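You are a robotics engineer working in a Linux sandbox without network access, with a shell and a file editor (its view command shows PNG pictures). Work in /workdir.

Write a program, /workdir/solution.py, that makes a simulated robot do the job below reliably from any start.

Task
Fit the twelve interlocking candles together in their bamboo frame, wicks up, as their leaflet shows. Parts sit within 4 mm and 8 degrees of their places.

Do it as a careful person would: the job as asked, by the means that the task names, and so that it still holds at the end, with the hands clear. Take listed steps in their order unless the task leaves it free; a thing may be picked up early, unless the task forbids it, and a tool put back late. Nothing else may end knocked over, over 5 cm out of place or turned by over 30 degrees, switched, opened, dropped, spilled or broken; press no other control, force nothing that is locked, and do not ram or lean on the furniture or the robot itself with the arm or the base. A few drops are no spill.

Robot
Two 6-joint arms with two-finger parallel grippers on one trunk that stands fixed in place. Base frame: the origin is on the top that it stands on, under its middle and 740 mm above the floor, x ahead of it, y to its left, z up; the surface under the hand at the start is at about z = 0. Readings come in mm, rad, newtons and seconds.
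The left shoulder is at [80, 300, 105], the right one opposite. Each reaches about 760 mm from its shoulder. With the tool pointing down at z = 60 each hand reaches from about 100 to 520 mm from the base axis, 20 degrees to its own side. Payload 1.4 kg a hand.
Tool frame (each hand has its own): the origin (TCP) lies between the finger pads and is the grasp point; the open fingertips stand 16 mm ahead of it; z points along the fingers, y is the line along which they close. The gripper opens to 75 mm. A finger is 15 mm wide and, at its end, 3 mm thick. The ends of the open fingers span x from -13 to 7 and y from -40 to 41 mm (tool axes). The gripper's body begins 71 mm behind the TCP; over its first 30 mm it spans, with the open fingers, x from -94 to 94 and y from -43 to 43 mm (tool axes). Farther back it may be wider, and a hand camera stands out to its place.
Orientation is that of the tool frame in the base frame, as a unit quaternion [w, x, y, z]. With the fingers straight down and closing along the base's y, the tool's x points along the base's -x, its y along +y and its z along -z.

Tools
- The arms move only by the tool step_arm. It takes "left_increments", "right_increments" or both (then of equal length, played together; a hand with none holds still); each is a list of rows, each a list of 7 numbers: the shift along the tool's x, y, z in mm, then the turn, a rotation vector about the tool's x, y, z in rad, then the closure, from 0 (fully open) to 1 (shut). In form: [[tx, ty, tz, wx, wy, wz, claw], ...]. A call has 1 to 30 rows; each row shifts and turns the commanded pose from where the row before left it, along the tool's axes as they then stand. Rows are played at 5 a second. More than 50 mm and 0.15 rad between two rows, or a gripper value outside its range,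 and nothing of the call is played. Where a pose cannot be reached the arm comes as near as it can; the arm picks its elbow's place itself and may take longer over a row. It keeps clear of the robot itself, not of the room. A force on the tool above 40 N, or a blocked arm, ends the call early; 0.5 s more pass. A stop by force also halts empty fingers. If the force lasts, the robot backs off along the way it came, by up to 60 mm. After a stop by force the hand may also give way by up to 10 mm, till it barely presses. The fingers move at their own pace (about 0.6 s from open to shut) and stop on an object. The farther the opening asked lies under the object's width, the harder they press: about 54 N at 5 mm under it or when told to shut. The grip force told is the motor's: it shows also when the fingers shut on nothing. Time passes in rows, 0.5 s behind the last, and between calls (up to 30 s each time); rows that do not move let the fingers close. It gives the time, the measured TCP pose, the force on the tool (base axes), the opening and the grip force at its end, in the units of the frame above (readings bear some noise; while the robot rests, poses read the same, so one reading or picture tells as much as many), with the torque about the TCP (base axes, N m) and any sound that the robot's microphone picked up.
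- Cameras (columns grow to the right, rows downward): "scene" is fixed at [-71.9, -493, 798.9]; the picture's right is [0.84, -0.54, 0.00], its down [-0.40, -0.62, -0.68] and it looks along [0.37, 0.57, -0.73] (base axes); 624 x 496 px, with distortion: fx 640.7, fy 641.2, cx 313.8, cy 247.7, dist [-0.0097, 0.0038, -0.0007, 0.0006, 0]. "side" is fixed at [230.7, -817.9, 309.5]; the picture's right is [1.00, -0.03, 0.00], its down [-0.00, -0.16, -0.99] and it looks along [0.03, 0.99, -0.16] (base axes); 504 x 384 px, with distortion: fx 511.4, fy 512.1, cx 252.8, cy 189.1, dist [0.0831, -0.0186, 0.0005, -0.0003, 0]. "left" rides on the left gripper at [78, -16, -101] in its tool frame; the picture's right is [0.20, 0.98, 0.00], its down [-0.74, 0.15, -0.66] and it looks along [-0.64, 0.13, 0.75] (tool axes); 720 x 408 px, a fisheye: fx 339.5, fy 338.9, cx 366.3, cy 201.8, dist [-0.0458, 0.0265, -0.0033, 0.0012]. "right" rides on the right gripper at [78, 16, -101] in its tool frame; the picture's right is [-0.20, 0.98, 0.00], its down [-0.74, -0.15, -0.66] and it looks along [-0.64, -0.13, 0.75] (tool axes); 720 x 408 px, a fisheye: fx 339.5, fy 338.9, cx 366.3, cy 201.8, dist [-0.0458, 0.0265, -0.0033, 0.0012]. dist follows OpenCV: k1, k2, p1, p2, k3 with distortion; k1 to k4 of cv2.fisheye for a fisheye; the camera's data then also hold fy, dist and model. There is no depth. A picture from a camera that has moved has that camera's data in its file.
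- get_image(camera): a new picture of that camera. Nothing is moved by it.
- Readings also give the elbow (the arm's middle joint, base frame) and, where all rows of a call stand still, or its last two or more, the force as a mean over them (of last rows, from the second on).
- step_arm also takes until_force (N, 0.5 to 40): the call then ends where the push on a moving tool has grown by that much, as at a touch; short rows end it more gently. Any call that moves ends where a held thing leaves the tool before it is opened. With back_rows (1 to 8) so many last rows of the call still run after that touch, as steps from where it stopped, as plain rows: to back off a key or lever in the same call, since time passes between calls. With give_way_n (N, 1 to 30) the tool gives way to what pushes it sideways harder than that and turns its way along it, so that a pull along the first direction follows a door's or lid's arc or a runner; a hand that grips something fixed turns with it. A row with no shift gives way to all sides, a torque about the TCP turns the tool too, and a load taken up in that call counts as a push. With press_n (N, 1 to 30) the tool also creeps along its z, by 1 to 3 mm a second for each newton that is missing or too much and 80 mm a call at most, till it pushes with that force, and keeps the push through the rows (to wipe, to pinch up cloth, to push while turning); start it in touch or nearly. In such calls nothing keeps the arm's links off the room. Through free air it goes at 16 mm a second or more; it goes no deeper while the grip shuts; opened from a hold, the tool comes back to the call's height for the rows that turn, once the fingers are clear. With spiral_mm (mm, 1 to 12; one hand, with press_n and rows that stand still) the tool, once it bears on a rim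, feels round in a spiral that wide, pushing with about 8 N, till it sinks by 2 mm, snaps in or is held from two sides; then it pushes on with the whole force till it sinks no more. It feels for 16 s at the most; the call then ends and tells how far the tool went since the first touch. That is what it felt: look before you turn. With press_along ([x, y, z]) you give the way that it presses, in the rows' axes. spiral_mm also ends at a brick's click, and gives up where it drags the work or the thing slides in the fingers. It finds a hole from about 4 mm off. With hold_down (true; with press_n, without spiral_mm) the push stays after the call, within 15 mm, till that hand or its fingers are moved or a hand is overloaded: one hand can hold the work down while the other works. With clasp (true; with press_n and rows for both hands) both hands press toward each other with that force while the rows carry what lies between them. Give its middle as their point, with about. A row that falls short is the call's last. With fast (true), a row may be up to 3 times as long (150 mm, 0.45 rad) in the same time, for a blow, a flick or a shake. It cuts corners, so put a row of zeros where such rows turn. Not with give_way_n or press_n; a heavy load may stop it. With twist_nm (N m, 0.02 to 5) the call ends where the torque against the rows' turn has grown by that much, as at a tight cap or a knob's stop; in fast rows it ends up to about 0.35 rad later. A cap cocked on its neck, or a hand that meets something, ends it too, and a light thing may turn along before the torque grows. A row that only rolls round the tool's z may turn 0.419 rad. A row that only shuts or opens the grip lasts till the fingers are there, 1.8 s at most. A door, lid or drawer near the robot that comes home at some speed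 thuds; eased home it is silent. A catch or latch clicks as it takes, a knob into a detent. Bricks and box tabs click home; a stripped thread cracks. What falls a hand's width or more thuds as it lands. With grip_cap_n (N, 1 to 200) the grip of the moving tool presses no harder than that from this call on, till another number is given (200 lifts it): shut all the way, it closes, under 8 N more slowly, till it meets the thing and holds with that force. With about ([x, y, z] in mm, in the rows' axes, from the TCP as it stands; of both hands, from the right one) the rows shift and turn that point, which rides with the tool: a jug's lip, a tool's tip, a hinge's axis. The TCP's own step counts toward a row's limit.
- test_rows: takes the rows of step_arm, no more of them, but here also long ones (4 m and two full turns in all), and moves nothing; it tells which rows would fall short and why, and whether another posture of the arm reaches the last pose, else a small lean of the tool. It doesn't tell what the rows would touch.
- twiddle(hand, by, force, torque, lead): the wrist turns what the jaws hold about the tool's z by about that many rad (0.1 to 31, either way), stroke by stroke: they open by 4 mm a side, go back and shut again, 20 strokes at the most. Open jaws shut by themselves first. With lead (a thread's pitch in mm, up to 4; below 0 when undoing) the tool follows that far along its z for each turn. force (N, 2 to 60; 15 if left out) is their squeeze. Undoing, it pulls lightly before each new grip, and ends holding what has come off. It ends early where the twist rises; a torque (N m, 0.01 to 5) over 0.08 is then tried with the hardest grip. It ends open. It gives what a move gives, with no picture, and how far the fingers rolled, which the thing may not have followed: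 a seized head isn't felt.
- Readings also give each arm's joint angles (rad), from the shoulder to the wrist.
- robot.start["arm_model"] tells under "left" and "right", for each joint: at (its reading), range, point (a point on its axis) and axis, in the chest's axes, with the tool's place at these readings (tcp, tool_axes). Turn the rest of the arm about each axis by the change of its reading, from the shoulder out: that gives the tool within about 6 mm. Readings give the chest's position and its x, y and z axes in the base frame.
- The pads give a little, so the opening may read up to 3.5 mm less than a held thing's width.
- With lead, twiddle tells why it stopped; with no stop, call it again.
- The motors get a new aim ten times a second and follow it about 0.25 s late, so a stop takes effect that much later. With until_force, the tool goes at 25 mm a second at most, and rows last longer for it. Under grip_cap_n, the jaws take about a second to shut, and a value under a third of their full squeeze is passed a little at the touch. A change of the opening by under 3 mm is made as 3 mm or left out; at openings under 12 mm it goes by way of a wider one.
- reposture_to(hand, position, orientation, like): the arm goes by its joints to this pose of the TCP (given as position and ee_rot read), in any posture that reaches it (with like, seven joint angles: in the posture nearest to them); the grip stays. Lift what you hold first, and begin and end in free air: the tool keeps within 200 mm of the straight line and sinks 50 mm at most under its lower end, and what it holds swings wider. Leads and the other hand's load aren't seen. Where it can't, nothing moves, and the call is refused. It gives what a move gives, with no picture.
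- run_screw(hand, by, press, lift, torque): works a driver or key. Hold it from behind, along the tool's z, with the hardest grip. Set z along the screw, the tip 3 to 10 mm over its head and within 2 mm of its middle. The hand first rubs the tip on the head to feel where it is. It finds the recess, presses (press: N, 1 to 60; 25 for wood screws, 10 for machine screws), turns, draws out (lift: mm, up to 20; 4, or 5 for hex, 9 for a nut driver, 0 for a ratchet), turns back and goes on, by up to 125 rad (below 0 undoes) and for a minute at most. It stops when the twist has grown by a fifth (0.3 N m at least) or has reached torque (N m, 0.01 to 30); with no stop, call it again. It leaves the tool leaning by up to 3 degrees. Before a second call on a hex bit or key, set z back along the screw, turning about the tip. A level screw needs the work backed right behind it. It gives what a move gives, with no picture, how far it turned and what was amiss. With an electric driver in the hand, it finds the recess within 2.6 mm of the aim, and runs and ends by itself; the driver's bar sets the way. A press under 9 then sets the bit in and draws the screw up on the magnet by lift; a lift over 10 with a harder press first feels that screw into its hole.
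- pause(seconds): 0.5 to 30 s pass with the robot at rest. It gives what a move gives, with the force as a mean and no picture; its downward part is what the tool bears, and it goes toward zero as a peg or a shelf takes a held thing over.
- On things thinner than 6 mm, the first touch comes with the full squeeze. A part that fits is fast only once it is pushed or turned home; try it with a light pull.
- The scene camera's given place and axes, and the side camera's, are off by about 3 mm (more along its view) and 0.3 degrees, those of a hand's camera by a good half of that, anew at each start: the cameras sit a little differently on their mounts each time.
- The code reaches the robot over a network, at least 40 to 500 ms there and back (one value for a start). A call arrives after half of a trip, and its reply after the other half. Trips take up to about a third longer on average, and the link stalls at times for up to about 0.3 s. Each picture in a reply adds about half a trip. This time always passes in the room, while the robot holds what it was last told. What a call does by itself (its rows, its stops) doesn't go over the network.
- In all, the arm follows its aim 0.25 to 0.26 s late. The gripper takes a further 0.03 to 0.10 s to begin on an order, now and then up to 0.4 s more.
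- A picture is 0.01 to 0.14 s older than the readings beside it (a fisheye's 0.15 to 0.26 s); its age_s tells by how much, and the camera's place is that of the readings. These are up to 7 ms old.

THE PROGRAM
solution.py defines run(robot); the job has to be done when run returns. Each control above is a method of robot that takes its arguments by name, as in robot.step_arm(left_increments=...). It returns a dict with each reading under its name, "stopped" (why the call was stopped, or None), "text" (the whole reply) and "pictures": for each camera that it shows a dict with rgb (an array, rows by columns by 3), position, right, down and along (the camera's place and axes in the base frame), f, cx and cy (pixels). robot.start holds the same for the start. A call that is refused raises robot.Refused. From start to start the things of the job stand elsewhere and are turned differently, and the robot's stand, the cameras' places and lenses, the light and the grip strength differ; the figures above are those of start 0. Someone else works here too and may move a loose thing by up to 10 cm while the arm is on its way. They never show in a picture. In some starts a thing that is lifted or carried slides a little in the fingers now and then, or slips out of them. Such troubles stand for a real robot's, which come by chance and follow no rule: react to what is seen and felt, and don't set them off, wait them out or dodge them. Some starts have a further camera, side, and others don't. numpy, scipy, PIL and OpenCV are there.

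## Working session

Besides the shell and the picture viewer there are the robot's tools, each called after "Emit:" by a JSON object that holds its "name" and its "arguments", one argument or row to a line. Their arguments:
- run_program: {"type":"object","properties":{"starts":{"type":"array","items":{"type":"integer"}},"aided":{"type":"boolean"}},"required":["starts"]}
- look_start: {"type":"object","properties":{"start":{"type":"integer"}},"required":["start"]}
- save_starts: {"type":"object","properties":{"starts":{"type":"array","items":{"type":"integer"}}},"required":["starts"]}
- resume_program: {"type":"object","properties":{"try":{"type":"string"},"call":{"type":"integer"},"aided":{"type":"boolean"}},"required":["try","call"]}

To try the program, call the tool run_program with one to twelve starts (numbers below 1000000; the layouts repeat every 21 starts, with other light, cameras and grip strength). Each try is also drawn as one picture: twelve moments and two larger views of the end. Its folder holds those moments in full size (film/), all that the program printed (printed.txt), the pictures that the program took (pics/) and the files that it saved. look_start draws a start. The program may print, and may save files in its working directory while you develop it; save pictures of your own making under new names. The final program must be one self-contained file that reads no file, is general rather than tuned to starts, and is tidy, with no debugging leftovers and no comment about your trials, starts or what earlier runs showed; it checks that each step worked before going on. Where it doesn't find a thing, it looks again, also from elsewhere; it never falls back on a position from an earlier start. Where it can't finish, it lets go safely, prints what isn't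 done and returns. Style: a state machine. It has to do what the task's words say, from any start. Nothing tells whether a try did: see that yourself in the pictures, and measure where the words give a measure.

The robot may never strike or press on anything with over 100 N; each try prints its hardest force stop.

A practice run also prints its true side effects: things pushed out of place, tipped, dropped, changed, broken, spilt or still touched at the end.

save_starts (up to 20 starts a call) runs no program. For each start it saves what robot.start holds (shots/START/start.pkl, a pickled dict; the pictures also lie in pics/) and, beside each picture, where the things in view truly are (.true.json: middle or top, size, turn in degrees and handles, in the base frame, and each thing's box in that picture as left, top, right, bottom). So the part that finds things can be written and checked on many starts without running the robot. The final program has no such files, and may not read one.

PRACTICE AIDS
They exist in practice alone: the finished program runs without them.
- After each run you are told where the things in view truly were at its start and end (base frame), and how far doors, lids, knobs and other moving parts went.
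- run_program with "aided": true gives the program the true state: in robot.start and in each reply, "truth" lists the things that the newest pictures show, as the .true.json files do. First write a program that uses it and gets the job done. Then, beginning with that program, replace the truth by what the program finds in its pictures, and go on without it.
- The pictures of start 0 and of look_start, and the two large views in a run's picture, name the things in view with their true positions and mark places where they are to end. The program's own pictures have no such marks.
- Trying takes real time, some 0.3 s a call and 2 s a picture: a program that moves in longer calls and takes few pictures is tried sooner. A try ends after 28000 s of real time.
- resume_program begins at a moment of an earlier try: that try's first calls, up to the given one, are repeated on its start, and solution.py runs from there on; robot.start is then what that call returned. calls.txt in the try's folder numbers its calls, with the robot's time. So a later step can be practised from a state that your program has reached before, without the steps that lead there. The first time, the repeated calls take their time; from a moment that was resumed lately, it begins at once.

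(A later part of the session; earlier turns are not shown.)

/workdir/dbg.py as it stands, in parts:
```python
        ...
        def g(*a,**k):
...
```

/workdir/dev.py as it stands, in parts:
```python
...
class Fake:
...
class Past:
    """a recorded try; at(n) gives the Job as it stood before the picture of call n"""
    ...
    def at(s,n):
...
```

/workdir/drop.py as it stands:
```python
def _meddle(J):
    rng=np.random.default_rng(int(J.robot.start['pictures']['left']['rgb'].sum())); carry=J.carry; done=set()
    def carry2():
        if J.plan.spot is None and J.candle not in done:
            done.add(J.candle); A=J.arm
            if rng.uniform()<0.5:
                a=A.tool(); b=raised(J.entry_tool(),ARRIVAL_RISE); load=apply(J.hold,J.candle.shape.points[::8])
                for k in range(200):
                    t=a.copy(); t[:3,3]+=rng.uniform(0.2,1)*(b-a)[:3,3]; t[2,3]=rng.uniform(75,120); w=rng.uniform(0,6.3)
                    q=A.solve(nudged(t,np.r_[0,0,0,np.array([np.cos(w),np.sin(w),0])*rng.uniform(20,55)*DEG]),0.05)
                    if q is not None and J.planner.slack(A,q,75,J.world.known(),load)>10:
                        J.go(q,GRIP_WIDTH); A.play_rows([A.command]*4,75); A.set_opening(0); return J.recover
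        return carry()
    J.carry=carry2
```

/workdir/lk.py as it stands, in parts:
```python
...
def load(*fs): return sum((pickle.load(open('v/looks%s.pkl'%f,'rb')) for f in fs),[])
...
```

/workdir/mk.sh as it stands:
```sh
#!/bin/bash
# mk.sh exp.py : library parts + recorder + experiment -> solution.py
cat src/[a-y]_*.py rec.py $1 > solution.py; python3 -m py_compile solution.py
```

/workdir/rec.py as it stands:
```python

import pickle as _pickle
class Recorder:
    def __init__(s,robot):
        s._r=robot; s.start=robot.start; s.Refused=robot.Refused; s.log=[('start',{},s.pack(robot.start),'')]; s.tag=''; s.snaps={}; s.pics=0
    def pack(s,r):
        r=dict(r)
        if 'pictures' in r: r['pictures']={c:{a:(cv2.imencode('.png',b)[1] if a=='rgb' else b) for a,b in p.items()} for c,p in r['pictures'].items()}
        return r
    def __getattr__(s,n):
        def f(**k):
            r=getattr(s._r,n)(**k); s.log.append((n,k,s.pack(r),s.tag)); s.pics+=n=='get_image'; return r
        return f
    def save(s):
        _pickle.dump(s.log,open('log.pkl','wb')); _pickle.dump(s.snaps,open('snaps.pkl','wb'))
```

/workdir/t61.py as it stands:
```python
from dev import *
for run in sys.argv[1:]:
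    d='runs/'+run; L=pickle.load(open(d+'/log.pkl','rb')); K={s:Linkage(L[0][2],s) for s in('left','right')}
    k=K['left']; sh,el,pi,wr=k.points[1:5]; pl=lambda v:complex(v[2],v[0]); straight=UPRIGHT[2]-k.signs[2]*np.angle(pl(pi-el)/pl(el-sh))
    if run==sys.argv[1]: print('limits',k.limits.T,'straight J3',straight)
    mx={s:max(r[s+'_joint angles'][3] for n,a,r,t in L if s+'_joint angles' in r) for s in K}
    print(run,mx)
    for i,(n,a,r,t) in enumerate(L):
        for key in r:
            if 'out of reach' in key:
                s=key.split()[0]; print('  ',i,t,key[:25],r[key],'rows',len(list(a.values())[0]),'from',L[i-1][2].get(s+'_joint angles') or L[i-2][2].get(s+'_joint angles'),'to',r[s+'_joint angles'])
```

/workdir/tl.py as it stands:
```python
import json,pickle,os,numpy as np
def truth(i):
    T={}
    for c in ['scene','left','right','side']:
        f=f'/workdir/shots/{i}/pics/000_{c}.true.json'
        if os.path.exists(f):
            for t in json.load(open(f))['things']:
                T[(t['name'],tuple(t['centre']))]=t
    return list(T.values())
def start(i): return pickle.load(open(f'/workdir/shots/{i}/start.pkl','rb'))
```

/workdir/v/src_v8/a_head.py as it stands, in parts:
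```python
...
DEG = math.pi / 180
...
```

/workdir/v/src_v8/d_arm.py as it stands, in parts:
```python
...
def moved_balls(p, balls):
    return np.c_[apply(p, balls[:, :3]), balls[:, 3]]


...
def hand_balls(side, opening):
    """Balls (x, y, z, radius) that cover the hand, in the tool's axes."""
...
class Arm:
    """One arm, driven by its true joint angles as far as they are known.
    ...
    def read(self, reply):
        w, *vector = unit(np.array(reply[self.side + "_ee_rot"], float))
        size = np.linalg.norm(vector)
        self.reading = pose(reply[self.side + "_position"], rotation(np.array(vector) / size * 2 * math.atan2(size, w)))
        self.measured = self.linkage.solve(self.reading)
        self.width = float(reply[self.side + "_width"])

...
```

Emit:
{"name": "run_program", "arguments": {
  "starts": [70,77,78,79,80,81,82,83],
  "aided": true
}}

```text
start 70: the program ran to its end; ended at 629 s after 311 calls; force stops 0; side effects: none; picture: runs/027_start70/film.png
truly, at the start (base frame, mm): bamboo candle frame middle [386.0, -1.0, 13.0], turned 174.0 degrees; yellow interlocking candle middle [205.0, 313.0, 17.0], turned 153.0 degrees; white interlocking candle middle [247.0, -48.0, 17.0], turned 89.0 degrees; grey interlocking candle middle [307.0, 358.0, 17.0], turned -169.0 degrees; purple interlocking candle middle [280.0, 243.0, 17.0], turned -92.0 degrees; teal interlocking candle middle [145.0, -108.0, 17.0], turned -154.0 degrees; pink interlocking candle middle [351.0, 186.0, 17.0], turned 98.0 degrees; green interlocking candle middle [398.0, 337.0, 17.0], turned 33.0 degrees; orange interlocking candle middle [173.0, 222.0, 17.0], turned -72.0 degrees; blue interlocking candle middle [257.0, -147.0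, 17.0], turned -92.0 degrees; brown interlocking candle middle [95.0, 83.0, 17.0], turned -10.0 degrees; red interlocking candle middle [178.0, 79.0, 17.0], turned 35.0 degrees; black interlocking candle middle [380.0, 259.0, 17.0], turned -158.0 degrees; corner post middle [390.0, -290.0, 55.0], turned -90.0 degrees; corner post middle [440.0, -290.0, 55.0], turned -90.0 degrees; corner post middle [390.0, -240.0, 55.0], turned -90.0 degrees
truly, at the end (base frame, mm): bamboo candle frame middle [386.0, -1.0, 13.0], turned 174.0 degrees; yellow interlocking candle middle [430.0, -36.0, 31.0], turned 174.0 degrees; white interlocking candle middle [394.0, -38.0, 31.0], turned 173.0 degrees; grey interlocking candle middle [364.0, -30.0, 31.0], turned 174.0 degrees; purple interlocking candle middle [334.0, -27.0, 31.0], turned 173.0 degrees; teal interlocking candle middle [438.0, -6.0, 31.0], turned 174.0 degrees; pink interlocking candle middle [408.0, -4.0, 31.0], turned 174.0 degrees; green interlocking candle middle [368.0, 5.0, 31.0], turned 173.0 degrees; orange interlocking candle middle [332.0, 4.0, 31.0], turned 173.0 degrees; blue interlocking candle middle [436.0, 24.0, 31.0], turned 173.0 degrees; brown interlocking candle middle [406.0, 32.0, 31.0], turned 173.0 degrees; red interlocking candle middle [371.0, 36.0, 31.0], turned 173.0 degrees; black interlocking candle middle [335.0, 34.0, 31.0], turned 173.0 degrees; smooth mould wall middle [226.0, -265.0, 48.0], turned -90.0 degrees; smooth mould wall middle [264.0, -265.0, 48.0], turned -90.0 degrees; fluted mould wall middle [302.0, -265.0, 48.0], turned -90.0 degrees
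A step ended early: Stopped('left hand out of reach, approached as far as the arm can')
All twelve candles stand in the frame.
real 984 placed 12 | recov:bro@240 p:bla=0.6 inspe:bla@308

start 77: the program ran to its end; ended at 664 s after 312 calls; force stops 0; side effects: none; picture: runs/027_start77/film.png
truly, at the start (base frame, mm): bamboo candle frame middle [369.0, 79.0, 13.0], turned -26.0 degrees; yellow interlocking candle middle [247.0, 265.0, 17.0], turned 158.0 degrees; white interlocking candle middle [330.0, -109.0, 17.0], turned 141.0 degrees; grey interlocking candle middle [472.0, 271.0, 17.0], turned 102.0 degrees; purple interlocking candle middle [186.0, -82.0, 17.0], turned 24.0 degrees; teal interlocking candle middle [325.0, -173.0, 17.0], turned -82.0 degrees; pink interlocking candle middle [376.0, 248.0, 17.0], turned 174.0 degrees; green interlocking candle middle [446.0, 364.0, 17.0], turned -169.0 degrees; orange interlocking candle middle [192.0, 178.0, 17.0], turned 60.0 degrees; blue interlocking candle middle [426.0, -104.0, 17.0], turned 17.0 degrees; brown interlocking candle middle [129.0, 81.0, 17.0], turned -65.0 degrees; red interlocking candle middle [152.0, 337.0, 17.0], turned -110.0 degrees; black interlocking candle middle [349.0, 397.0, 17.0], turned 50.0 degrees; corner post middle [390.0, -290.0, 55.0], turned -90.0 degrees; corner post middle [440.0, -290.0, 55.0], turned -90.0 degrees; corner post middle [390.0, -240.0, 55.0], turned -90.0 degrees
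truly, at the end (base frame, mm): bamboo candle frame middle [369.0, 79.0, 13.0], turned -26.0 degrees; yellow interlocking candle middle [338.0, 128.0, 31.0], turned -26.0 degrees; white interlocking candle middle [372.0, 116.0, 31.0], turned -28.0 degrees; grey interlocking candle middle [397.0, 97.0, 31.0], turned -27.0 degrees; purple interlocking candle middle [425.0, 84.0, 31.0], turned -27.0 degrees; teal interlocking candle middle [320.0, 103.0, 31.0], turned -26.0 degrees; pink interlocking candle middle [347.0, 89.0, 31.0], turned -26.0 degrees; green interlocking candle middle [382.0, 66.0, 31.0], turned -27.0 degrees; orange interlocking candle middle [416.0, 54.0, 31.0], turned -27.0 degrees; blue interlocking candle middle [312.0, 73.0, 31.0], turned -27.0 degrees; brown interlocking candle middle [336.0, 55.0, 31.0], turned -27.0 degrees; red interlocking candle middle [368.0, 39.0, 31.0], turned -27.0 degrees; black interlocking candle middle [403.0, 27.0, 31.0], turned -26.0 degrees; smooth mould wall middle [226.0, -265.0, 48.0], turned -90.0 degrees; smooth mould wall middle [264.0, -265.0, 48.0], turned -90.0 degrees; fluted mould wall middle [302.0, -265.0, 48.0], turned -90.0 degrees
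All twelve candles stand in the frame.
real 984 placed 12 | p:bro=0.3 inspe:bla@307

start 78: the program ran to its end; ended at 606 s after 302 calls; force stops 0; side effects: none; picture: runs/027_start78/film.png
truly, at the start (base frame, mm): bamboo candle frame middle [311.0, 157.0, 13.0], turned 172.0 degrees; yellow interlocking candle middle [171.0, 210.0, 17.0], turned 92.0 degrees; white interlocking candle middle [568.0, -21.0, 17.0], turned -138.0 degrees; grey interlocking candle middle [450.0, 338.0, 17.0], turned -66.0 degrees; purple interlocking candle middle [144.0, 140.0, 17.0], turned 119.0 degrees; teal interlocking candle middle [45.0, 122.0, 17.0], turned -43.0 degrees; pink interlocking candle middle [282.0, 434.0, 17.0], turned -72.0 degrees; green interlocking candle middle [408.0, 419.0, 17.0], turned -145.0 degrees; orange interlocking candle middle [416.0, 2.0, 17.0], turned 56.0 degrees; blue interlocking candle middle [282.0, -19.0, 17.0], turned -27.0 degrees; brown interlocking candle middle [450.0, 207.0, 17.0], turned -139.0 degrees; red interlocking candle middle [149.0, 341.0, 17.0], turned -160.0 degrees; black interlocking candle middle [384.0, 287.0, 17.0], turned 89.0 degrees; wick pin middle [415.0, -242.0, 64.0], turned 90.0 degrees; corner post middle [390.0, -190.0, 55.0], turned -90.0 degrees; corner post middle [440.0, -190.0, 55.0], turned -90.0 degrees
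truly, at the end (base frame, mm): bamboo candle frame middle [311.0, 157.0, 13.0], turned 172.0 degrees; yellow interlocking candle middle [356.0, 119.0, 31.0], turned 172.0 degrees; white interlocking candle middle [319.0, 119.0, 31.0], turned 172.0 degrees; grey interlocking candle middle [290.0, 128.0, 31.0], turned 171.0 degrees; purple interlocking candle middle [260.0, 133.0, 31.0], turned 172.0 degrees; teal interlocking candle middle [365.0, 149.0, 31.0], turned 172.0 degrees; pink interlocking candle middle [335.0, 153.0, 31.0], turned 172.0 degrees; green interlocking candle middle [295.0, 163.0, 31.0], turned 172.0 degrees; orange interlocking candle middle [259.0, 163.0, 31.0], turned 172.0 degrees; blue interlocking candle middle [364.0, 180.0, 31.0], turned 172.0 degrees; brown interlocking candle middle [335.0, 188.0, 31.0], turned 172.0 degrees; red interlocking candle middle [299.0, 194.0, 31.0], turned 173.0 degrees; black interlocking candle middle [263.0, 193.0, 31.0], turned 172.0 degrees; smooth mould wall middle [226.0, -165.0, 48.0], turned -90.0 degrees; smooth mould wall middle [264.0, -165.0, 48.0], turned -90.0 degrees; fluted mould wall middle [302.0, -165.0, 48.0], turned -90.0 degrees
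All twelve candles stand in the frame.
real 929 placed 12 | slide@231 inspe:bla@272 p:gre=0.5 s:gre=4/0@290 p:gre=0.6 inspe:gre@297

start 79: the program ran to its end; ended at 954 s after 396 calls; force stops 0; side effects: none; picture: runs/027_start79/film.png
truly, at the start (base frame, mm): bamboo candle frame middle [276.0, 58.0, 13.0], turned -179.0 degrees; yellow interlocking candle middle [107.0, 78.0, 17.0], turned 120.0 degrees; white interlocking candle middle [398.0, -51.0, 17.0], turned 21.0 degrees; grey interlocking candle middle [429.0, 326.0, 17.0], turned -67.0 degrees; purple interlocking candle middle [443.0, 39.0, 17.0], turned 144.0 degrees; teal interlocking candle middle [383.0, -139.0, 17.0], turned -59.0 degrees; pink interlocking candle middle [385.0, 202.0, 17.0], turned -5.0 degrees; green interlocking candle middle [319.0, 332.0, 17.0], turned -118.0 degrees; orange interlocking candle middle [142.0, -4.0, 17.0], turned 15.0 degrees; blue interlocking candle middle [110.0, -148.0, 17.0], turned 21.0 degrees; brown interlocking candle middle [271.0, 169.0, 17.0], turned 63.0 degrees; red interlocking candle middle [234.0, 392.0, 17.0], turned -160.0 degrees; black interlocking candle middle [212.0, 321.0, 17.0], turned 84.0 degrees; corner post middle [390.0, -290.0, 55.0], turned -90.0 degrees; corner post middle [440.0, -290.0, 55.0], turned -90.0 degrees; corner post middle [390.0, -240.0, 55.0], turned -90.0 degrees
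truly, at the end (base frame, mm): bamboo candle frame middle [276.0, 58.0, 13.0], turned -179.0 degrees; yellow interlocking candle middle [324.0, 28.0, 31.0], turned -178.0 degrees; white interlocking candle middle [289.0, 21.0, 31.0], turned -179.0 degrees; grey interlocking candle middle [258.0, 26.0, 31.0], turned -179.0 degrees; purple interlocking candle middle [228.0, 25.0, 31.0], turned -179.0 degrees; teal interlocking candle middle [329.0, 59.0, 31.0], turned -178.0 degrees; pink interlocking candle middle [298.0, 57.0, 31.0], turned -179.0 degrees; green interlocking candle middle [256.0, 62.0, 31.0], turned -179.0 degrees; orange interlocking candle middle [221.0, 55.0, 31.0], turned -179.0 degrees; blue interlocking candle middle [322.0, 89.0, 31.0], turned -178.0 degrees; brown interlocking candle middle [292.0, 93.0, 31.0], turned -178.0 degrees; red interlocking candle middle [256.0, 92.0, 31.0], turned -179.0 degrees; black interlocking candle middle [221.0, 86.0, 31.0], turned -179.0 degrees; smooth mould wall middle [226.0, -265.0, 48.0], turned -90.0 degrees; smooth mould wall middle [264.0, -265.0, 48.0], turned -90.0 degrees; fluted mould wall middle [302.0, -265.0, 48.0], turned -90.0 degrees
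A step ended early: Stopped('stopped in row 6 (left hand): the held thing left the tool; the commanded pose is now the measured one')
The red candle has slipped out of the hand.
A step ended early: Stopped('stopped in row 8 (left hand): the held thing left the tool; the commanded pose is now the measured one')
The red candle has slipped out of the hand.
All twelve candles stand in the frame.
real 1360 placed 12 | p:gre=0.7 recov:red@262 s:red=90/90@268 recov:red@275 s:red=90/90@281 s:red=90/90@297 s:red=0/0@315 p:bla=0.8 inspe:bla@359 p:bro=0.3 inspe:bro@375 p:gre=0.4 inspe:gre@391

start 80: the program ran to its end; ended at 683 s after 298 calls; force stops 0; side effects: none; picture: runs/027_start80/film.png
truly, at the start (base frame, mm): bamboo candle frame middle [324.0, 84.0, 13.0], turned -90.0 degrees; yellow interlocking candle middle [380.0, 228.0, 17.0], turned -55.0 degrees; white interlocking candle middle [405.0, -131.0, 17.0], turned 52.0 degrees; grey interlocking candle middle [446.0, 14.0, 17.0], turned -32.0 degrees; purple interlocking candle middle [269.0, -79.0, 17.0], turned 63.0 degrees; teal interlocking candle middle [265.0, -149.0, 17.0], turned 12.0 degrees; pink interlocking candle middle [95.0, 106.0, 17.0], turned 78.0 degrees; green interlocking candle middle [213.0, 225.0, 17.0], turned 141.0 degrees; orange interlocking candle middle [515.0, -169.0, 17.0], turned 24.0 degrees; blue interlocking candle middle [140.0, -26.0, 17.0], turned 83.0 degrees; brown interlocking candle middle [435.0, -61.0, 17.0], turned -53.0 degrees; red interlocking candle middle [235.0, 340.0, 17.0], turned 10.0 degrees; black interlocking candle middle [177.0, 114.0, 17.0], turned 77.0 degrees; corner post middle [390.0, -290.0, 55.0], turned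 -90.0 degrees; corner post middle [440.0, -290.0, 55.0], turned -90.0 degrees; corner post middle [390.0, -240.0, 55.0], turned -90.0 degrees
truly, at the end (base frame, mm): bamboo candle frame middle [324.0, 84.0, 13.0], turned -90.0 degrees; yellow interlocking candle middle [355.0, 131.0, 31.0], turned -91.0 degrees; white interlocking candle middle [360.0, 96.0, 31.0], turned -90.0 degrees; grey interlocking candle middle [355.0, 66.0, 31.0], turned -90.0 degrees; purple interlocking candle middle [355.0, 35.0, 31.0], turned -89.0 degrees; teal interlocking candle middle [325.0, 137.0, 31.0], turned -92.0 degrees; pink interlocking candle middle [324.0, 106.0, 31.0], turned -91.0 degrees; green interlocking candle middle [319.0, 65.0, 31.0], turned -89.0 degrees; orange interlocking candle middle [325.0, 30.0, 31.0], turned -89.0 degrees; blue interlocking candle middle [294.0, 132.0, 31.0], turned -91.0 degrees; brown interlocking candle middle [288.0, 102.0, 31.0], turned -92.0 degrees; red interlocking candle middle [288.0, 65.0, 31.0], turned -90.0 degrees; black interlocking candle middle [293.0, 30.0, 31.0], turned -90.0 degrees; smooth mould wall middle [226.0, -265.0, 48.0], turned -90.0 degrees; smooth mould wall middle [264.0, -265.0, 48.0], turned -90.0 degrees; fluted mould wall middle [302.0, -265.0, 48.0], turned -90.0 degrees
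All twelve candles stand in the frame.
real 1020 placed 12 | p:gre=0.2 inspe:bla@290

start 81: the program ran to its end; ended at 627 s after 276 calls; force stops 0; side effects: none; picture: runs/027_start81/film.png
truly, at the start (base frame, mm): bamboo candle frame middle [352.0, 5.0, 13.0], turned -174.0 degrees; yellow interlocking candle middle [242.0, 241.0, 17.0], turned -82.0 degrees; white interlocking candle middle [91.0, -100.0, 17.0], turned -49.0 degrees; grey interlocking candle middle [136.0, 166.0, 17.0], turned -127.0 degrees; purple interlocking candle middle [142.0, 43.0, 17.0], turned 148.0 degrees; teal interlocking candle middle [393.0, -152.0, 17.0], turned 141.0 degrees; pink interlocking candle middle [243.0, 142.0, 17.0], turned -99.0 degrees; green interlocking candle middle [447.0, 300.0, 17.0], turned -126.0 degrees; orange interlocking candle middle [258.0, -147.0, 17.0], turned 147.0 degrees; blue interlocking candle middle [499.0, -145.0, 17.0], turned -163.0 degrees; brown interlocking candle middle [421.0, 142.0, 17.0], turned 151.0 degrees; red interlocking candle middle [356.0, 227.0, 17.0], turned 116.0 degrees; black interlocking candle middle [171.0, -32.0, 17.0], turned -103.0 degrees; corner post middle [390.0, -290.0, 55.0], turned -90.0 degrees; corner post middle [440.0, -290.0, 55.0], turned -90.0 degrees; corner post middle [390.0, -240.0, 55.0], turned -90.0 degrees
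truly, at the end (base frame, mm): bamboo candle frame middle [352.0, 5.0, 13.0], turned -174.0 degrees; yellow interlocking candle middle [404.0, -21.0, 31.0], turned -174.0 degrees; white interlocking candle middle [369.0, -30.0, 31.0], turned -174.0 degrees; grey interlocking candle middle [338.0, -28.0, 31.0], turned -174.0 degrees; purple interlocking candle middle [307.0, -31.0, 31.0], turned -174.0 degrees; teal interlocking candle middle [406.0, 9.0, 31.0], turned -174.0 degrees; pink interlocking candle middle [376.0, 6.0, 31.0], turned -174.0 degrees; green interlocking candle middle [334.0, 8.0, 31.0], turned -174.0 degrees; orange interlocking candle middle [298.0, -2.0, 31.0], turned -174.0 degrees; blue interlocking candle middle [397.0, 39.0, 31.0], turned -174.0 degrees; brown interlocking candle middle [367.0, 41.0, 31.0], turned -174.0 degrees; red interlocking candle middle [331.0, 38.0, 31.0], turned -174.0 degrees; black interlocking candle middle [296.0, 28.0, 31.0], turned -173.0 degrees; smooth mould wall middle [226.0, -265.0, 48.0], turned -90.0 degrees; smooth mould wall middle [264.0, -265.0, 48.0], turned -90.0 degrees; fluted mould wall middle [302.0, -265.0, 48.0], turned -90.0 degrees
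All twelve candles stand in the frame.
real 957 placed 12 | searc:yel@34 p:bla=0.6 inspe:bla@266

start 82: the program ran to its end; ended at 569 s after 282 calls; force stops 0; side effects: none; picture: runs/027_start82/film.png
truly, at the start (base frame, mm): bamboo candle frame middle [303.0, 100.0, 13.0], turned -96.0 degrees; yellow interlocking candle middle [154.0, 135.0, 17.0], turned -93.0 degrees; white interlocking candle middle [253.0, -95.0, 17.0], turned -5.0 degrees; grey interlocking candle middle [233.0, 327.0, 17.0], turned -84.0 degrees; purple interlocking candle middle [170.0, 10.0, 17.0], turned -141.0 degrees; teal interlocking candle middle [111.0, -97.0, 17.0], turned -101.0 degrees; pink interlocking candle middle [443.0, 69.0, 17.0], turned 124.0 degrees; green interlocking candle middle [61.0, 127.0, 17.0], turned -106.0 degrees; orange interlocking candle middle [471.0, -14.0, 17.0], turned -168.0 degrees; blue interlocking candle middle [91.0, 29.0, 17.0], turned -53.0 degrees; brown interlocking candle middle [380.0, -54.0, 17.0], turned -43.0 degrees; red interlocking candle middle [373.0, 268.0, 17.0], turned -75.0 degrees; black interlocking candle middle [226.0, 261.0, 17.0], turned 8.0 degrees; corner post middle [390.0, -290.0, 55.0], turned -90.0 degrees; corner post middle [440.0, -290.0, 55.0], turned -90.0 degrees; corner post middle [390.0, -240.0, 55.0], turned -90.0 degrees
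truly, at the end (base frame, mm): bamboo candle frame middle [303.0, 100.0, 13.0], turned -96.0 degrees; yellow interlocking candle middle [338.0, 144.0, 31.0], turned -96.0 degrees; white interlocking candle middle [340.0, 108.0, 31.0], turned -96.0 degrees; grey interlocking candle middle [331.0, 78.0, 31.0], turned -95.0 degrees; purple interlocking candle middle [328.0, 48.0, 31.0], turned -97.0 degrees; teal interlocking candle middle [308.0, 153.0, 31.0], turned -96.0 degrees; pink interlocking candle middle [306.0, 122.0, 31.0], turned -97.0 degrees; green interlocking candle middle [296.0, 83.0, 31.0], turned -97.0 degrees; orange interlocking candle middle [297.0, 46.0, 31.0], turned -97.0 degrees; blue interlocking candle middle [277.0, 151.0, 31.0], turned -97.0 degrees; brown interlocking candle middle [269.0, 122.0, 31.0], turned -97.0 degrees; red interlocking candle middle [265.0, 87.0, 31.0], turned -97.0 degrees; black interlocking candle middle [267.0, 50.0, 31.0], turned -96.0 degrees; smooth mould wall middle [226.0, -265.0, 48.0], turned -90.0 degrees; smooth mould wall middle [264.0, -265.0, 48.0], turned -90.0 degrees; fluted mould wall middle [302.0, -265.0, 48.0], turned -90.0 degrees
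All twelve candles stand in the frame.
real 880 placed 12 | p:gre=0.7 s:blu=0/0@189 p:bro=1.6 p:bla=0.6 inspe:bla@277

start 83: the program ran to its end; ended at 715 s after 345 calls; force stops 0; side effects: none; picture: runs/027_start83/film.png
truly, at the start (base frame, mm): bamboo candle frame middle [395.0, 76.0, 13.0], turned 66.0 degrees; yellow interlocking candle middle [330.0, 349.0, 17.0], turned -87.0 degrees; white interlocking candle middle [196.0, -99.0, 17.0], turned -73.0 degrees; grey interlocking candle middle [228.0, 207.0, 17.0], turned -170.0 degrees; purple interlocking candle middle [448.0, -138.0, 17.0], turned 12.0 degrees; teal interlocking candle middle [221.0, -168.0, 17.0], turned 64.0 degrees; pink interlocking candle middle [126.0, 171.0, 17.0], turned -173.0 degrees; green interlocking candle middle [209.0, 120.0, 17.0], turned 142.0 degrees; orange interlocking candle middle [379.0, 280.0, 17.0], turned 72.0 degrees; blue interlocking candle middle [187.0, 33.0, 17.0], turned 115.0 degrees; brown interlocking candle middle [25.0, -111.0, 17.0], turned -156.0 degrees; red interlocking candle middle [175.0, 352.0, 17.0], turned 44.0 degrees; black interlocking candle middle [235.0, 277.0, 17.0], turned -111.0 degrees; corner post middle [390.0, -290.0, 55.0], turned -90.0 degrees; corner post middle [440.0, -290.0, 55.0], turned -90.0 degrees; corner post middle [390.0, -240.0, 55.0], turned -90.0 degrees
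truly, at the end (base frame, mm): bamboo candle frame middle [395.0, 76.0, 13.0], turned 66.0 degrees; yellow interlocking candle middle [347.0, 44.0, 31.0], turned 66.0 degrees; white interlocking candle middle [356.0, 79.0, 31.0], turned 66.0 degrees; grey interlocking candle middle [373.0, 105.0, 31.0], turned 66.0 degrees; purple interlocking candle middle [386.0, 133.0, 31.0], turned 66.0 degrees; teal interlocking candle middle [372.0, 27.0, 31.0], turned 66.0 degrees; pink interlocking candle middle [384.0, 55.0, 31.0], turned 66.0 degrees; green interlocking candle middle [406.0, 90.0, 31.0], turned 66.0 degrees; orange interlocking candle middle [415.0, 125.0, 31.0], turned 66.0 degrees; blue interlocking candle middle [401.0, 19.0, 31.0], turned 66.0 degrees; brown interlocking candle middle [419.0, 44.0, 31.0], turned 66.0 degrees; red interlocking candle middle [434.0, 77.0, 31.0], turned 65.0 degrees; black interlocking candle middle [443.0, 112.0, 31.0], turned 67.0 degrees; smooth mould wall middle [226.0, -265.0, 48.0], turned -90.0 degrees; smooth mould wall middle [264.0, -265.0, 48.0], turned -90.0 degrees; fluted mould wall middle [302.0, -265.0, 48.0], turned -90.0 degrees
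A step ended early: Stopped('stopped in row 6 (right hand): the held thing left the tool; the commanded pose is now the measured one')
The purple candle has slipped out of the hand.
All twelve candles stand in the frame.
real 1095 placed 12 | p:gre=0.3 recov:pur@100 s:pur=90/90@109 s:pur=0/0@126 inspe:pur@126 p:gre=-0.4 p:bro=0.4 p:bla=0.5 inspe:bla@339
```

```bash
cd /workdir; export OMP_NUM_THREADS=1 OPENBLAS_NUM_THREADS=1; python3 t61.py 027_start70; grep -B6 -A6 RAISED runs/027_start70/trace.txt | cut -c1-200; python3 - <<'E'
from dev import *
P=Past('027_start70'); ks=[k for k in sorted(P.snaps) if 225<k<250]
for k in ks:
    J=P.at(k); A=J.arms[0]; print(k,'lag',A.lag[:3],A.lag[3:]/DEG,'cmd-meas',A.command-A.measured,'cmd',A.command,'read',P.L[k][2]['left_joint angles'])
E
```

```text
limits [[-2.58 -1.54  0.03 -1.54  0.03 -2.06]
 [ 3.02  2.06  3.05  1.54  3.11  2.06]] straight J3 0.24002393107433262
027_start70 {'left': 2.484, 'right': 2.349}
   240 approach left hand out of reach, a row 26 (row 26: the arm would meet the robot's body; short by 12.0 mm and 0.122 rad) rows 30 from [0.007, -0.398, 0.0, 1.951, 1.447, 1.576, 0.003] to [1.281, -0.202, 0.0, 2.285, 1.384, 1.108, -1.522]
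[237|51|82] release -> check 
[238|52|82]    look tea pin gre ora fra shift [-0.2  0.3 -0.7] 
[238|52|82]    judge blue [ 2.85  0.75 -0.11] tilt 1.0 yaw -0.5
[238|52|82] check -> choose 
[239|52|82]      settle 12 [-1.17  0.41  0.81]
[239|52|82] choose -> approach brown left (0, 16, 0, 50.0, 0) IN at [90. 85.]
[240|52|82] approach RAISED Stopped('left hand out of reach, approached as far as the arm can')
[242|52|82]      glide to 25.3 [-0.01  0.53 -3.44] F [ 0.5 -0.6 -0.4]
[242|52|82] recover -> choose width 50.2
[244|52|83]      settle 12 [ 1.01  0.88 -2.59]
[244|52|83] choose -> approach brown right (0, 32, 0, 50.0, 0) IN at [90. 85.]
[245|52|83]      settle 15 [ 0.5  -0.64  0.48]
[246|53|84]    look bro shift [2.2 0.3 0.7] Traceback (most recent call last):
  File "<stdin>", line 4, in <module>
KeyError: 'left_joint angles'
```

```bash
cd /workdir; export OMP_NUM_THREADS=1 OPENBLAS_NUM_THREADS=1; python3 - <<'E'
from dev import *
import os
res=[]
for d in sorted(glob.glob('runs/01[5679]_start*')+glob.glob('runs/02[567]*')):
    if not os.path.exists(d+'/log.pkl'): continue
    L=pickle.load(open(d+'/log.pkl','rb')); AR=[Arm(Fake(L[0][2]),s) for s in('left','right')]
    for i,(n,a,r,t) in enumerate(L):
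        if n!='step_arm': continue
        A=AR[0] if 'left_increments' in a else AR[1]; A.read(r)
        b=moved_balls(A.reading,hand_balls(A.side,round(A.width))); g=np.linalg.norm(b[:,:2],axis=1)-b[:,3]; k=g.argmin()
        why=[r[x] for x in r if 'out of reach' in x]
        if g[k]<75 or why: res.append((round(g[k]),round(b[k,2]),d[5:],i,t,why))
seen=set()
for x in sorted(res):
    if (x[2],x[3]//10) not in seen or x[5]: print(x)
    seen.add((x[2],x[3]//10))
E
```

```text
(49, 157, '016_start7', 408, 'approach', [])
(51, 164, '015_start28', 240, 'approach', [])
(51, 166, '027_start70', 247, 'approach', [])
(52, 152, '016_start3', 239, 'release', [])
(52, 179, '016_start3', 241, 'release', [])
(53, 94, '016_start0', 203, 'grip', [])
(53, 123, '016_start0', 199, 'approach', [])
(54, 165, '015_start28', 238, 'approach', [])
(55, 145, '019_start43', 52, 'set_down', [])
(55, 231, '016_start0', 212, 'search', [])
(56, 173, '019_start47', 450, 'grip', [])
(57, 124, '019_start46', 261, 'grip', [])
(57, 173, '015_start26', 179, 'grip', [])
(57, 188, '015_start24', 174, 'carry', [])
(57, 199, '015_start26', 180, 'grip', [])
(57, 202, '019_start47', 449, 'approach', [])
(58, 96, '026_start61', 411, 'grip', [])
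(58, 152, '016_start7', 410, 'grip', [])
(58, 190, '017_start45', 178, 'carry', [])
(59, 124, '026_start61', 408, 'approach', [])
(59, 152, '016_start3', 447, 'release', [])
(59, 152, '019_start46', 257, 'approach', [])
(59, 157, '026_start61', 169, 'approach', [])
(59, 157, '027_start82', 108, 'approach', [])
(59, 161, '027_start70', 250, 'grip', [])
(59, 178, '015_start32', 214, 'approach', [])
(60, 122, '027_start82', 186, 'approach', [])
(60, 139, '015_start39', 85, 'grip', [])
(60, 152, '017_start45', 348, 'release', [])
(60, 157, '015_start24', 181, 'release', [])
(60, 157, '026_start61', 171, 'approach', [])
(60, 163, '017_start45', 184, 'insert', [])
(60, 175, '019_start53', 96, 'approach', [])
(60, 177, '019_start43', 49, 'carry', [])
(60, 188, '019_start53', 295, 'carry', [])
(61, 130, '025_start61', 109, 'grip', [])
(61, 139, '025_start60', 90, 'grip', [])
(61, 139, '027_start81', 95, 'grip', [])
(61, 155, '025_start61', 111, 'grip', [])
(61, 161, '015_start24', 276, 'carry', [])
(61, 176, '016_start3', 373, 'recover', [])
(62, 127, '027_start82', 111, 'grip', [])
(62, 139, '025_start60', 89, 'grip', [])
(62, 152, '015_start24', 285, 'release', [])
(62, 177, '016_start3', 369, 'carry', [])
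(63, 106, '019_start53', 110, 'grip', [])
(63, 157, '017_start45', 338, 'carry', [])
(64, 94, '027_start82', 92, 'grip', [])
(64, 96, '025_start61', 90, 'grip', [])
(64, 134, '015_start32', 226, 'approach', [])
(64, 135, '019_start53', 109, 'approach', [])
(64, 150, '016_start3', 438, 'align', [])
(64, 184, '019_start53', 437, 'carry', [])
(65, 96, '026_start61', 152, 'grip', [])
(65, 113, '025_start64', 271, 'set_down', [])
(65, 121, '026_start61', 149, 'approach', [])
(65, 123, '025_start61', 87, 'approach', [])
(65, 124, '026_start64', 469, 'set_down', [])
(65, 142, '025_start64', 268, 'carry', [])
(66, 93, '015_start22', 216, 'grip', [])
(66, 93, '019_start43', 306, 'grip', [])
(66, 113, '019_start43', 312, 'set_down', [])
(66, 113, '026_start64', 470, 'set_down', [])
(66, 122, '027_start82', 89, 'approach', [])
(66, 151, '025_start60', 304, 'grip', [])
(66, 153, '015_start39', 292, 'grip', [])
(66, 154, '027_start81', 245, 'grip', [])
(67, 144, '019_start58', 272, 'grip', [])
(67, 172, '027_start79', 184, 'approach', [])
(67, 181, '015_start39', 289, 'approach', [])
(68, 83, '016_start10', 471, 'set_down', [])
(68, 173, '019_start58', 268, 'approach', [])
(68, 174, '019_start58', 312, 'recover', [])
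(69, 55, '016_start10', 469, 'set_down', [])
(69, 126, '019_start58', 308, 'grip', [])
(69, 152, '027_start79', 217, 'approach', [])
(70, 125, '027_start79', 221, 'grip', [])
(70, 129, '016_start7', 401, 'approach', ["row 6 (row 6: the arm would meet the robot's body; short by 4.0 mm and 0.052 rad)"])
(71, 92, '015_start30', 174, 'grip', [])
(71, 95, '017_start45', 104, 'grip', [])
(72, 93, '016_start3', 156, 'grip', [])
(72, 113, '027_start80', 152, 'grip', [])
(72, 126, '025_start60', 50, 'approach', [])
(72, 176, '027_start82', 193, 'approach', [])
(73, 95, '015_start24', 101, 'grip', [])
(73, 123, '015_start39', 45, 'approach', [])
(73, 141, '027_start80', 149, 'approach', [])
(73, 166, '016_start3', 397, 'search', [])
(74, 96, '027_start81', 54, 'grip', [])
(74, 123, '015_start24', 98, 'approach', [])
(74, 147, '017_start52', 277, 'grip', [])
(75, 111, '027_start83', 257, 'grip', [])
(75, 153, '019_start58', 336, 'approach', [])
(79, 133, '027_start70', 240, 'approach', ["row 26 (row 26: the arm would meet the robot's body; short by 12.0 mm and 0.122 rad)"])
(80, 134, '015_start28', 233, 'approach', ["row 27 (row 27: the arm would meet the robot's body; short by 13.0 mm and 0.14 rad)"])
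(264, 290, '026_start62', 596, 'choose', ['row 13 (row 13: joint 4 at its end (1 is at the shoulder); short by 4.0 mm and 0.017 rad)'])
(264, 291, '026_start62', 397, 'choose', ['row 21 (row 21: joint 4 at its end (1 is at the shoulder); short by 3.0 mm and 0.0 rad)'])
(266, 292, '026_start62', 742, 'inspect', ['row 13 (row 13: joint 4 at its end (1 is at the shoulder); short by 4.0 mm and 0.0 rad)'])
```

```bash
cd /workdir; cat drop.py dbg.py > dropdbg.py; ./mk.sh dropdbg.py
```

```text
(no output)
```

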